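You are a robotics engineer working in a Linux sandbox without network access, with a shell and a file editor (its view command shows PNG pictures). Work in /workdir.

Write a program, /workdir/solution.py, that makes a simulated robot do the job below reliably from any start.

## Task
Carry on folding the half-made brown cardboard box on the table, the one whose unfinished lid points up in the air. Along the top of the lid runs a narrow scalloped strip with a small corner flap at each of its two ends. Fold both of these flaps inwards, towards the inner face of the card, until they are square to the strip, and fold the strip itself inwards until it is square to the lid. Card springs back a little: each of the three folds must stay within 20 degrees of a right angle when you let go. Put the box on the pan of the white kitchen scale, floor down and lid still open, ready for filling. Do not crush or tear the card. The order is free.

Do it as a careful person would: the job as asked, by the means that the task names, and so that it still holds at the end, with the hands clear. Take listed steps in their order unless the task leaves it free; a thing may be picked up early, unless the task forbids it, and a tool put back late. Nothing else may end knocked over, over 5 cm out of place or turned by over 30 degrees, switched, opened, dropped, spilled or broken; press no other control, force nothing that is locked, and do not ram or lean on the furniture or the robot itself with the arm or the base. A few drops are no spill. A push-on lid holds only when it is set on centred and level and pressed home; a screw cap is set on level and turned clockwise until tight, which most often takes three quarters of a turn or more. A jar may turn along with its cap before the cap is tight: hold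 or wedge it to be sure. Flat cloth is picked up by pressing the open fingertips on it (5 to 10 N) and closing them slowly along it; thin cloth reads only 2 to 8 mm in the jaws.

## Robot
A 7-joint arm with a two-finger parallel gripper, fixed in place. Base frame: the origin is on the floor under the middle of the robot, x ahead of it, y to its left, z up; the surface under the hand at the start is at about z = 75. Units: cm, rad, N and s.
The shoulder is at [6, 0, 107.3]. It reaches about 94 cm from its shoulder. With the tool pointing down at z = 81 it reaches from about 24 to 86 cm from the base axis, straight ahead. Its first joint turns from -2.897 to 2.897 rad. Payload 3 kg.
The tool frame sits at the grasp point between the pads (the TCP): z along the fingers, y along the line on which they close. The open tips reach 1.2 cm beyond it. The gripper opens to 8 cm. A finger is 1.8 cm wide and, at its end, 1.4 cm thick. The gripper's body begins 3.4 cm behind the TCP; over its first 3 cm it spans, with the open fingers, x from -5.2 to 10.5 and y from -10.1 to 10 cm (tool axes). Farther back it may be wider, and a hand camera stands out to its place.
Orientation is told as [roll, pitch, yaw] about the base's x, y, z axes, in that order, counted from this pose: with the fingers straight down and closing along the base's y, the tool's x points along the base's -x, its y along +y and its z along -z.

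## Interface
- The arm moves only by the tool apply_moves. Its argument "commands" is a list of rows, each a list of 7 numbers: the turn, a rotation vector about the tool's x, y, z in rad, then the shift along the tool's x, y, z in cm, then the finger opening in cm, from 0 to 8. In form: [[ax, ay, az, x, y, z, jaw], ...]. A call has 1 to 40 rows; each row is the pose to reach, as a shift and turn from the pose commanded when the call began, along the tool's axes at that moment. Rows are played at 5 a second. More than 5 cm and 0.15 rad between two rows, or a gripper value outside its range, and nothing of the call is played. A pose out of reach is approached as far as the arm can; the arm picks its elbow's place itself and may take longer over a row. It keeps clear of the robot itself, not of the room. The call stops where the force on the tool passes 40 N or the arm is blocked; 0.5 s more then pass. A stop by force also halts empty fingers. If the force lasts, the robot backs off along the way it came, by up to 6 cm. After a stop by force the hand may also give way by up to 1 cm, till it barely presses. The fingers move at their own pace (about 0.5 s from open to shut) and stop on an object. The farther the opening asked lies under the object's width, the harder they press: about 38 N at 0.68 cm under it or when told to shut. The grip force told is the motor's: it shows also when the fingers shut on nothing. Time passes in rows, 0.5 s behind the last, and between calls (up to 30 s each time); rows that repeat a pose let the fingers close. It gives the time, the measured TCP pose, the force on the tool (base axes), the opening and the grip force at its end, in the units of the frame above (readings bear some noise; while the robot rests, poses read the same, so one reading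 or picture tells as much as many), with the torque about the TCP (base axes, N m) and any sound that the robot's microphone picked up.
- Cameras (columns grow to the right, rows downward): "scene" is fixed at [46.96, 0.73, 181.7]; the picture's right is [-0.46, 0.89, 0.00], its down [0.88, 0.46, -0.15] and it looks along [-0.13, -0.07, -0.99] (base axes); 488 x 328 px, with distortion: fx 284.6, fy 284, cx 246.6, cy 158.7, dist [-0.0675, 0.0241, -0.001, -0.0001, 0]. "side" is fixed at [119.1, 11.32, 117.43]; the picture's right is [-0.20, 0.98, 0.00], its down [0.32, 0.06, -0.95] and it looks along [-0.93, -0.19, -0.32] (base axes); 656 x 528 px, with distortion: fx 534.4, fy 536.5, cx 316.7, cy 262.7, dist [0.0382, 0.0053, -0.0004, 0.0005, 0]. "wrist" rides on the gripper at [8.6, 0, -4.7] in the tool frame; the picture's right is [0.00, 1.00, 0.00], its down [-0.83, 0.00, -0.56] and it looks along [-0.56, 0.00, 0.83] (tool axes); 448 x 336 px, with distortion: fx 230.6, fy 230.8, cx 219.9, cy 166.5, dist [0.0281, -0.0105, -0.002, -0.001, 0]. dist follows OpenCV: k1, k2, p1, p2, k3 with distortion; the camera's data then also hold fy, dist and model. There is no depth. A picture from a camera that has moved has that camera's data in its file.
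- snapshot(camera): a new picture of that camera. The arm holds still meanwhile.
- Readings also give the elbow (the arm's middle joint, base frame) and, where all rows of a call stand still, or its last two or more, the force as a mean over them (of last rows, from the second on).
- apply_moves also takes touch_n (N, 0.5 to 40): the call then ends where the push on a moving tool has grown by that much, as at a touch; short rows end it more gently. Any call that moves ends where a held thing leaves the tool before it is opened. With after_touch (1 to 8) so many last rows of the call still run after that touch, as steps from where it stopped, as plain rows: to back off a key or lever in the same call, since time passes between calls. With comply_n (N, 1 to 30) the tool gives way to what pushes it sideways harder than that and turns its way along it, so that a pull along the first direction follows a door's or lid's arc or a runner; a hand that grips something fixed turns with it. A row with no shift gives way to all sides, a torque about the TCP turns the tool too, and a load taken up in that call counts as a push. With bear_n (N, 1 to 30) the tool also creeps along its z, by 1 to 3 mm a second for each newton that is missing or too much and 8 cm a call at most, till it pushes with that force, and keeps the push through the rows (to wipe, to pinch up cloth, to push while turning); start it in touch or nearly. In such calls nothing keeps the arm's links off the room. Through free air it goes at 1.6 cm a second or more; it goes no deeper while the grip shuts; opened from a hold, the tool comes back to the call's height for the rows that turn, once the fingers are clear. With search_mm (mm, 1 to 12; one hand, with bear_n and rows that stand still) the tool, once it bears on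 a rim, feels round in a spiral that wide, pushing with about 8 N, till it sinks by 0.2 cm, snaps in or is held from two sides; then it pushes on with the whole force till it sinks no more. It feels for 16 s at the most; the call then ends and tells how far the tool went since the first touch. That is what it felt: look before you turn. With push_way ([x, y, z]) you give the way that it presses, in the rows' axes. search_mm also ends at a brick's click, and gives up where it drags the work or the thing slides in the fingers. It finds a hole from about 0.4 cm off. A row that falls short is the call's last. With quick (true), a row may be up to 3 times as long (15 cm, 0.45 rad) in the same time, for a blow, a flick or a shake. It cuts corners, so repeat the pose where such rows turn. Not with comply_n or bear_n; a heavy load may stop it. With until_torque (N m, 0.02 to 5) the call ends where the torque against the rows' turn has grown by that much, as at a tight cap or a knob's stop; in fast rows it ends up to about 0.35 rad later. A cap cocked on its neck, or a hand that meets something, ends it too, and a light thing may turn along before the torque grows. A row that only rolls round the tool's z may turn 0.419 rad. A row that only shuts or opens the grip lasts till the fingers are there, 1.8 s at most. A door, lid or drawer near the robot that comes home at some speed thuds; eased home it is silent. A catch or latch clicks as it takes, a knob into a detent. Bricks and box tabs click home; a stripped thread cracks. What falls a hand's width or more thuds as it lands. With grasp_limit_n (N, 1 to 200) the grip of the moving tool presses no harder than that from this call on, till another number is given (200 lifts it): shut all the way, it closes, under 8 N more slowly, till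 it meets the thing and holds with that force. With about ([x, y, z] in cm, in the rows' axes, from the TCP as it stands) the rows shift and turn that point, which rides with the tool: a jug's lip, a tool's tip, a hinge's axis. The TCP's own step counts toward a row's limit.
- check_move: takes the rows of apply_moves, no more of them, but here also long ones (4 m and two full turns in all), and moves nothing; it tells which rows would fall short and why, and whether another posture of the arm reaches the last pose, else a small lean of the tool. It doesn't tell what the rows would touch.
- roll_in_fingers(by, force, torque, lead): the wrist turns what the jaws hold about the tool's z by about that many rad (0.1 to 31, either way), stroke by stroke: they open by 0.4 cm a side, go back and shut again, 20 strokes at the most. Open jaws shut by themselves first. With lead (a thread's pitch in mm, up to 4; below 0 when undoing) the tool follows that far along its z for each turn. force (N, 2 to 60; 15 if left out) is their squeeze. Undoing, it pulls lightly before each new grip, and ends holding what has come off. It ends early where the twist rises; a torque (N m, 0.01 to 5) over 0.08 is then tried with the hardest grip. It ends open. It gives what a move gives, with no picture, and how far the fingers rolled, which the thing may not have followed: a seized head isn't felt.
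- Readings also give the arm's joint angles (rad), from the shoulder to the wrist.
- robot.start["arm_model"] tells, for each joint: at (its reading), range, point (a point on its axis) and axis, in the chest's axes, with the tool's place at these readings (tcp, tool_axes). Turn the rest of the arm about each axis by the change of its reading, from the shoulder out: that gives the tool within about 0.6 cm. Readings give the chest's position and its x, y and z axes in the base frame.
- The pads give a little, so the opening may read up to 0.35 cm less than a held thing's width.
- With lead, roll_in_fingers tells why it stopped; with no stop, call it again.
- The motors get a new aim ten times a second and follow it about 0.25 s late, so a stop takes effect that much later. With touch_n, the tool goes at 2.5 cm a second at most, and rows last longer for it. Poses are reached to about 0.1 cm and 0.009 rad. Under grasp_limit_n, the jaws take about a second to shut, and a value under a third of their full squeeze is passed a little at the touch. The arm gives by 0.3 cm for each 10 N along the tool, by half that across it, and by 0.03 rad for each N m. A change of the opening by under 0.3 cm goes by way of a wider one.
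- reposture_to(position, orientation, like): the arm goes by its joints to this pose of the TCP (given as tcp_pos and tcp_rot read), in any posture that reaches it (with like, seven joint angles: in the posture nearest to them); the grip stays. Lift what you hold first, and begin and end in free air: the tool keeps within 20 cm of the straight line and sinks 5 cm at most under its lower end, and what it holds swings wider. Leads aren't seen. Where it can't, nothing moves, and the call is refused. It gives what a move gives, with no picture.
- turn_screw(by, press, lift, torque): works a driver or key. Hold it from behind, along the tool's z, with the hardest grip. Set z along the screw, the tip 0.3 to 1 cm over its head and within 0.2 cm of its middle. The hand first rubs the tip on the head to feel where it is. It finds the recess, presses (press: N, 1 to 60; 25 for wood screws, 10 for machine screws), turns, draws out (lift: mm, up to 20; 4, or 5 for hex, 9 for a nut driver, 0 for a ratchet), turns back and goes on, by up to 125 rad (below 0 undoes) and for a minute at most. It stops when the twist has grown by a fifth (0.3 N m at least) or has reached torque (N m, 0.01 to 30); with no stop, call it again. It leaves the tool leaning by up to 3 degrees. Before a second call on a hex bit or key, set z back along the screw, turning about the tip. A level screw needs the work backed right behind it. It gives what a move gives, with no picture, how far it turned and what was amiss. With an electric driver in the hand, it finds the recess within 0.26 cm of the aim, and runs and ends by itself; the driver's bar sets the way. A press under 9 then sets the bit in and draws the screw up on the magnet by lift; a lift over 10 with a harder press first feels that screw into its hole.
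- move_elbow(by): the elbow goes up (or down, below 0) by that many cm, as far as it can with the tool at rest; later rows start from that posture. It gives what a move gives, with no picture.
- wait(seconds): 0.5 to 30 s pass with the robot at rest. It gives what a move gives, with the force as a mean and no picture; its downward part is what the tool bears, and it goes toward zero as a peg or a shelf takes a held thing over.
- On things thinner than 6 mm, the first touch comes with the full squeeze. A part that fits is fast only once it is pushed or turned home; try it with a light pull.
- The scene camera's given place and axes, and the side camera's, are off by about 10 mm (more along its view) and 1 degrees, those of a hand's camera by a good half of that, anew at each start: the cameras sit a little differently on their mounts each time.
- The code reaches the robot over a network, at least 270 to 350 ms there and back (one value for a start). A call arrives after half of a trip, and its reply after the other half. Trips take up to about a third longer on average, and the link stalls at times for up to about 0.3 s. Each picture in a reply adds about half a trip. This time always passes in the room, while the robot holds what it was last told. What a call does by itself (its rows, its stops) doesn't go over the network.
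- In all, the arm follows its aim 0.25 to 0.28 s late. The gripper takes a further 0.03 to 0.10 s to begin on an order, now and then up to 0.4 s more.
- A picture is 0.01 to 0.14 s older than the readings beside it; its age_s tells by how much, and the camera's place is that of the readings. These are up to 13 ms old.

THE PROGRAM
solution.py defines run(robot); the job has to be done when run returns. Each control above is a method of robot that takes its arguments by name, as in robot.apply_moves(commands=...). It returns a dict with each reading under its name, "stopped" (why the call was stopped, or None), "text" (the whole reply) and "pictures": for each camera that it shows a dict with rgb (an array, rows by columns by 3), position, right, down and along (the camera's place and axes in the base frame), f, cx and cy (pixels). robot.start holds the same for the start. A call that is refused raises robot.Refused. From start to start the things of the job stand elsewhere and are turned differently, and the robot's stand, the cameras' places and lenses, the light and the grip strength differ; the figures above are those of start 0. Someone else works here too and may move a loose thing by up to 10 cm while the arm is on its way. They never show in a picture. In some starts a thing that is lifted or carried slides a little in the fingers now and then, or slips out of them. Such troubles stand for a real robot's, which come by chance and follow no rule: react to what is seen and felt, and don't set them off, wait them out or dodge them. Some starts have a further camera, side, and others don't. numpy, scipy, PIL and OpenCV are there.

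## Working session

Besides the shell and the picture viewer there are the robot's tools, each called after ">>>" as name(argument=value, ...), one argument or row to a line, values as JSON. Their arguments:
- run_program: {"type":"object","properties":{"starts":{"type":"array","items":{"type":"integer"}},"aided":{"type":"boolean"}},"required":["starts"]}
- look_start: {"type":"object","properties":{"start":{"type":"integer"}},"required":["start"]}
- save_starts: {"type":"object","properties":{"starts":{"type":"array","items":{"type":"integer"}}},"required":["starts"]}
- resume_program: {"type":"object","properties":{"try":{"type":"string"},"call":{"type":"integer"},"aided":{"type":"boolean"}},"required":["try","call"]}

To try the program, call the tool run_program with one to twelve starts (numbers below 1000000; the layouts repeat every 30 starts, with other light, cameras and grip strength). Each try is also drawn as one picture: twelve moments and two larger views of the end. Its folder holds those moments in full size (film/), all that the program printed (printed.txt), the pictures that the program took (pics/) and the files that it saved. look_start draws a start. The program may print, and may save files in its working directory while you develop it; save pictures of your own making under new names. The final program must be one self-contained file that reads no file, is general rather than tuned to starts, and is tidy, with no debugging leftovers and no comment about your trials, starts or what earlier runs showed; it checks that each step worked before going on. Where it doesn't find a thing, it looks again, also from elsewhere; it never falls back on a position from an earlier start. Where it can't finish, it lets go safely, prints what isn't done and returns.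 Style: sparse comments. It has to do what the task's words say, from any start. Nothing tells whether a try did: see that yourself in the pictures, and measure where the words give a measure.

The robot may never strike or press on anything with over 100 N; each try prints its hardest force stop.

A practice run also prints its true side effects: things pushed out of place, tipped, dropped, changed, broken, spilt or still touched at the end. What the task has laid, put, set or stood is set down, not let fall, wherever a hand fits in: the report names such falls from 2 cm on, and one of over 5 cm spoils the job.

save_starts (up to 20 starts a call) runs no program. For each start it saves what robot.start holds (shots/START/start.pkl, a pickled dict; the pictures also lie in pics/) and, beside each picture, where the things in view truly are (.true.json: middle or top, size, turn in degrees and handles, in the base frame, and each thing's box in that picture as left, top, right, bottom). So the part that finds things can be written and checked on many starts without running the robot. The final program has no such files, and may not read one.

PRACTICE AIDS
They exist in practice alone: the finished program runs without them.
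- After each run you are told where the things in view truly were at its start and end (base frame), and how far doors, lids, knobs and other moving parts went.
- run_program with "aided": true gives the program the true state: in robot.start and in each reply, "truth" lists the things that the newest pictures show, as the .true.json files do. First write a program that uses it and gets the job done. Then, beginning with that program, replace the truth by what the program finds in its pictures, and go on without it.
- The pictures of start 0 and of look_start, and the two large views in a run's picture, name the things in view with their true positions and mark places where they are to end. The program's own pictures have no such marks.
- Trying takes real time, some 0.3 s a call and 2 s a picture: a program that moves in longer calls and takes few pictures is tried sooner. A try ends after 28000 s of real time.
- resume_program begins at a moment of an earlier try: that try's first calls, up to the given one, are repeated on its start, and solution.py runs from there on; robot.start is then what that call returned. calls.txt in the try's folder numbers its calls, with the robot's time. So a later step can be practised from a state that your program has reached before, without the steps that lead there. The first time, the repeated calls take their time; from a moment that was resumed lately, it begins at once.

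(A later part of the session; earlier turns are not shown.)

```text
truly, parts that move: right lid corner flap turns from 90 (shut) to 0 (open) degrees: 10 at the start, 9.6 to 90.5 on the way, 89.9 at the end; left lid corner flap turns from 90 (shut) to 0 (open) degrees: 10 at the start, 9.6 to 91.1 on the way, 90.2 at the end; front lid skirt turns from 90 (shut) to 0 (open) degrees: 30 at the start, 29.3 to 91.3 on the way, 80.5 at the end; lid right locking tongue turns from 11 (shut) to 0 (open) degrees: -0 at the start, -0 to -0 on the way, 0 at the end; right lid skirt turns from 90 (shut) to 0 (open) degrees: -0 at the start, -0 to 0.2 on the way, 0.2 at the end; front right locking tongue turns from 25 (shut) to 0 (open) degrees: 25 at the start, 25 to 25 on the way, 25 at the end; front right corner flap turns from 90 (shut) to 0 (open) degrees: 90 at the start, 90 to 90 on the way, 90 at the end; lid panel turns from 90 (shut) to 0 (open) degrees: -0 at the start, -0 to 21.7 on the way, 13.3 at the end
Looking again, as the box met something on its way.
Done: the three folds are square and the box stands on the scale.

start 63: the program ran to its end; ended at 240 s after 100 calls; force stops 0; side effects: none; picture: runs/093_start63/film.png
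truly, at the start (base frame, cm): right lid corner flap middle [61.0, 16.2, 95.9], turned to 10.0 degrees (shut 90.0, open 0.0); left lid corner flap middle [51.7, 34.7, 95.9], turned to 10.0 degrees (shut 90.0, open 0.0); front lid skirt middle [56.7, 25.6, 96.0], turned to 30.0 degrees (shut 90.0, open 0.0); half-folded box middle [48.8, 21.6, 75.0], turned -153.0 degrees; kitchen scale pan top [42.8, 49.9, 76.8], turned -45.0 degrees; lid left locking tongue middle [52.2, 35.3, 92.2], turned to -0.0 degrees (shut 11.0, open 0.0); left lid skirt middle [51.5, 34.8, 87.5], turned to -0.0 degrees (shut 90.0, open 0.0); lid panel middle [56.3, 25.4, 88.0], turned to -0.0 degrees (shut 90.0, open 0.0); front left locking tongue middle [42.3, 26.7, 79.6], turned to 25.0 degrees (shut 25.0, open 0.0); front left corner flap middle [42.5, 27.3, 78.5], turned to 90.0 degrees (shut 90.0, open 0.0); back left locking tongue middle [48.3, 30.4, 79.4], turned to 0.0 degrees (shut 25.0, open 0.0); left wall middle [45.2, 28.8, 78.3], turned to 90.0 degrees (shut 90.0, open 0.0); kitchen scale tare button middle [39.3, 38.6, 76.9], slid to -0.0 (shut 0.0, open 0.2); back left corner flap middle [48.9, 30.3, 78.8], turned to 93.0 degrees (shut 90.0, open 0.0); lid right locking tongue middle [61.8, 16.2, 92.2], turned to -0.0 degrees (shut 11.0, open 0.0); front wall middle [43.4, 19.0, 78.5], turned to 90.0 degrees (shut 90.0, open 0.0)
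truly, at the end (base frame, cm): right lid corner flap middle [50.1, 45.6, 93.8], turned to 89.5 degrees (shut 90.0, open 0.0); left lid corner flap middle [38.6, 57.3, 93.8], turned to 89.6 degrees (shut 90.0, open 0.0); front lid skirt middle [44.4, 51.5, 96.0], turned to 81.5 degrees (shut 90.0, open 0.0); half-folded box middle [42.6, 49.8, 76.8], turned -136.0 degrees; kitchen scale pan top [42.8, 49.9, 76.8], turned -45.0 degrees; lid right locking tongue middle [53.6, 45.6, 94.2], turned to 0.0 degrees (shut 11.0, open 0.0); lid left locking tongue middle [38.7, 60.8, 94.2], turned to 0.0 degrees (shut 11.0, open 0.0); lid panel middle [46.5, 53.6, 89.9], turned to 11.3 degrees (shut 90.0, open 0.0); right lid skirt middle [54.0, 46.2, 89.5], turned to 0.1 degrees (shut 90.0, open 0.0); left lid skirt middle [39.2, 61.2, 89.5], turned to 0.1 degrees (shut 90.0, open 0.0); back right locking tongue middle [50.7, 46.5, 81.2], turned to -0.0 degrees (shut 25.0, open 0.0); back wall middle [47.0, 54.1, 80.3], turned to 86.8 degrees (shut 90.0, open 0.0); back right corner flap middle [50.5, 46.7, 80.3], turned to 93.0 degrees (shut 90.0, open 0.0); front right locking tongue middle [45.3, 42.0, 81.4], turned to 25.0 degrees (shut 25.0, open 0.0); right wall middle [48.2, 44.1, 80.1], turned to 90.0 degrees (shut 90.0, open 0.0); front left locking tongue middle [34.9, 52.6, 81.4], turned to 25.0 degrees (shut 25.0, open 0.0)
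truly, parts that move: right lid corner flap turns from 90 (shut) to 0 (open) degrees: 10 at the start, 9.2 to 90.1 on the way, 89.5 at the end; left lid corner flap turns from 90 (shut) to 0 (open) degrees: 10 at the start, 9.4 to 90.1 on the way, 89.6 at the end; front lid skirt turns from 90 (shut) to 0 (open) degrees: 30 at the start, 25.6 to 89.4 on the way, 81.5 at the end; lid left locking tongue turns from 11 (shut) to 0 (open) degrees: -0 at the start, -0 to -0 on the way, 0 at the end; left lid skirt turns from 90 (shut) to 0 (open) degrees: -0 at the start, -0 to 0.1 on the way, 0.1 at the end; lid panel turns from 90 (shut) to 0 (open) degrees: -0 at the start, -0 to 19.7 on the way, 11.3 at the end; front left locking tongue turns from 25 (shut) to 0 (open) degrees: 25 at the start, 25 to 25 on the way, 25 at the end; front left corner flap turns from 90 (shut) to 0 (open) degrees: 90 at the start, 90 to 90 on the way, 90 at the end
Done: the three folds are square and the box stands on the scale.

start 64: the program ran to its end; ended at 339 s after 117 calls; force stops 0; side effects: none; picture: runs/093_start64/film.png
truly, at the start (base frame, cm): right lid corner flap middle [47.1, 9.4, 95.9], turned to 10.0 degrees (shut 90.0, open 0.0); left lid corner flap middle [67.7, 11.6, 95.9], turned to 10.0 degrees (shut 90.0, open 0.0); front lid skirt middle [57.5, 10.1, 96.0], turned to 30.0 degrees (shut 90.0, open 0.0); half-folded box middle [56.5, 18.9, 75.0], turned 96.0 degrees; kitchen scale pan top [38.5, 59.8, 76.8], turned -45.0 degrees; lid right locking tongue middle [46.9, 8.6, 92.2], turned to -0.0 degrees (shut 11.0, open 0.0); right lid skirt middle [46.9, 9.5, 87.5], turned to -0.0 degrees (shut 90.0, open 0.0); lid panel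 middle [57.4, 10.5, 88.0], turned to -0.0 degrees (shut 90.0, open 0.0)
truly, at the end (base frame, cm): right lid corner flap middle [34.2, 52.7, 93.7], turned to 90.0 degrees (shut 90.0, open 0.0); left lid corner flap middle [45.6, 64.5, 93.7], turned to 90.1 degrees (shut 90.0, open 0.0); front lid skirt middle [39.9, 58.7, 95.9], turned to 80.9 degrees (shut 90.0, open 0.0); half-folded box middle [38.5, 60.0, 76.8], turned 136.0 degrees; kitchen scale pan top [38.5, 59.8, 76.8], turned -45.0 degrees; lid right locking tongue middle [34.3, 49.3, 94.1], turned to 0.0 degrees (shut 11.0, open 0.0); right lid skirt middle [35.0, 48.7, 89.4], turned to 0.2 degrees (shut 90.0, open 0.0); lid panel middle [42.3, 56.4, 89.9], turned to 13.7 degrees (shut 90.0, open 0.0); lid left locking tongue middle [49.1, 64.6, 94.1], turned to 0.0 degrees (shut 11.0, open 0.0); left lid skirt middle [49.6, 63.9, 89.4], turned to 0.2 degrees (shut 90.0, open 0.0); front right locking tongue middle [30.8, 57.1, 81.4], turned to 25.0 degrees (shut 25.0, open 0.0); back right locking tongue middle [35.5, 51.8, 81.2], turned to 0.0 degrees (shut 25.0, open 0.0); front right corner flap middle [30.9, 56.5, 80.3], turned to 90.0 degrees (shut 90.0, open 0.0); right wall middle [33.0, 54.3, 80.1], turned to 90.0 degrees (shut 90.0, open 0.0); back right corner flap middle [35.7, 52.0, 80.3], turned to 93.0 degrees (shut 90.0, open 0.0); front wall middle [34.2, 64.2, 80.3], turned to 90.0 degrees (shut 90.0, open 0.0)
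truly, parts that move: right lid corner flap turns from 90 (shut) to 0 (open) degrees: 10 at the start, 9.2 to 90 on the way, 90 at the end; left lid corner flap turns from 90 (shut) to 0 (open) degrees: 10 at the start, 10 to 91.3 on the way, 90.1 at the end; front lid skirt turns from 90 (shut) to 0 (open) degrees: 30 at the start, 27.8 to 91.1 on the way, 80.9 at the end; lid right locking tongue turns from 11 (shut) to 0 (open) degrees: -0 at the start, -0 to -0 on the way, 0 at the end; right lid skirt turns from 90 (shut) to 0 (open) degrees: -0 at the start, -0 to 0.2 on the way, 0.2 at the end; lid panel turns from 90 (shut) to 0 (open) degrees: -0 at the start, -0 to 22.4 on the way, 13.7 at the end; lid left locking tongue turns from 11 (shut) to 0 (open) degrees: -0 at the start, -0 to -0 on the way, 0 at the end; left lid skirt turns from 90 (shut) to 0 (open) degrees: -0 at the start, -0 to 0.2 on the way, 0.2 at the end
Done: the three folds are square and the box stands on the scale.

start 65: the program ran to its end; ended at 233 s after 100 calls; force stops 0; side effects: none; picture: runs/093_start65/film.png
truly, at the start (base frame, cm): right lid corner flap middle [35.3, 14.2, 95.9], turned to 10.0 degrees (shut 90.0, open 0.0); left lid corner flap middle [48.9, 29.8, 95.9], turned to 10.0 degrees (shut 90.0, open 0.0); front lid skirt middle [42.3, 21.7, 96.0], turned to 30.0 degrees (shut 90.0, open 0.0); half-folded box middle [35.7, 27.5, 75.0], turned 139.0 degrees; kitchen scale pan top [41.9, 56.0, 76.8], turned -45.0 degrees; lid right locking tongue middle [35.6, 13.5, 92.2], turned to -0.0 degrees (shut 11.0, open 0.0); lid left locking tongue middle [49.6, 29.5, 92.2], turned to -0.0 degrees (shut 11.0, open 0.0); lid panel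 middle [42.0, 22.0, 88.0], turned to -0.0 degrees (shut 90.0, open 0.0); right lid skirt middle [35.1, 14.1, 87.5], turned to -0.0 degrees (shut 90.0, open 0.0); left lid skirt middle [48.9, 30.0, 87.5], turned to -0.0 degrees (shut 90.0, open 0.0); back wall middle [40.7, 23.1, 78.5], turned to 79.5 degrees (shut 90.0, open 0.0); back right corner flap middle [33.7, 19.1, 78.8], turned to 93.0 degrees (shut 90.0, open 0.0); back left locking tongue middle [43.6, 31.2, 79.4], turned to 0.0 degrees (shut 25.0, open 0.0); back left corner flap middle [43.8, 30.7, 78.8], turned to 93.0 degrees (shut 90.0, open 0.0); right wall middle [30.4, 21.5, 78.3], turned to 90.0 degrees (shut 90.0, open 0.0); front right locking tongue middle [28.2, 24.2, 79.6], turned to 25.0 degrees (shut 25.0, open 0.0)
truly, at the end (base frame, cm): right lid corner flap middle [37.3, 48.8, 93.5], turned to 89.6 degrees (shut 90.0, open 0.0); left lid corner flap middle [49.0, 60.3, 93.5], turned to 90.3 degrees (shut 90.0, open 0.0); front lid skirt middle [43.1, 54.7, 95.7], turned to 81.1 degrees (shut 90.0, open 0.0); half-folded box middle [42.0, 55.8, 76.8], turned 135.0 degrees; kitchen scale pan top [41.9, 56.0, 76.8], turned -45.0 degrees; lid right locking tongue middle [37.3, 45.4, 94.0], turned to 0.0 degrees (shut 11.0, open 0.0); right lid skirt middle [38.1, 44.7, 89.4], turned to 0.1 degrees (shut 90.0, open 0.0); lid panel middle [45.5, 52.2, 89.8], turned to 16.7 degrees (shut 90.0, open 0.0); lid left locking tongue middle [52.4, 60.3, 94.0], turned to 0.0 degrees (shut 11.0, open 0.0); left lid skirt middle [53.1, 59.5, 89.4], turned to 0.1 degrees (shut 90.0, open 0.0); front right locking tongue middle [34.2, 53.1, 81.4], turned to 25.0 degrees (shut 25.0, open 0.0); back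 right locking tongue middle [38.7, 47.7, 81.2], turned to -0.0 degrees (shut 25.0, open 0.0); front right corner flap middle [34.2, 52.5, 80.3], turned to 90.0 degrees (shut 90.0, open 0.0); right wall middle [36.3, 50.2, 80.1], turned to 90.0 degrees (shut 90.0, open 0.0); back right corner flap middle [39.0, 47.9, 80.4], turned to 93.0 degrees (shut 90.0, open 0.0); front wall middle [37.7, 60.1, 80.3], turned to 90.0 degrees (shut 90.0, open 0.0)
truly, parts that move: right lid corner flap turns from 90 (shut) to 0 (open) degrees: 10 at the start, 9.5 to 90 on the way, 89.6 at the end; left lid corner flap turns from 90 (shut) to 0 (open) degrees: 10 at the start, 9.3 to 90.5 on the way, 90.3 at the end; front lid skirt turns from 90 (shut) to 0 (open) degrees: 30 at the start, 23.1 to 90.4 on the way, 81.1 at the end; lid right locking tongue turns from 11 (shut) to 0 (open) degrees: -0 at the start, -0 to -0 on the way, 0 at the end; lid left locking tongue turns from 11 (shut) to 0 (open) degrees: -0 at the start, -0 to -0 on the way, 0 at the end; lid panel turns from 90 (shut) to 0 (open) degrees: -0 at the start, -0 to 24.7 on the way, 16.7 at the end; right lid skirt turns from 90 (shut) to 0 (open) degrees: -0 at the start, -0 to 0.1 on the way, 0.1 at the end; left lid skirt turns from 90 (shut) to 0 (open) degrees: -0 at the start, -0 to 0.1 on the way, 0.1 at the end
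Done: the three folds are square and the box stands on the scale.
```

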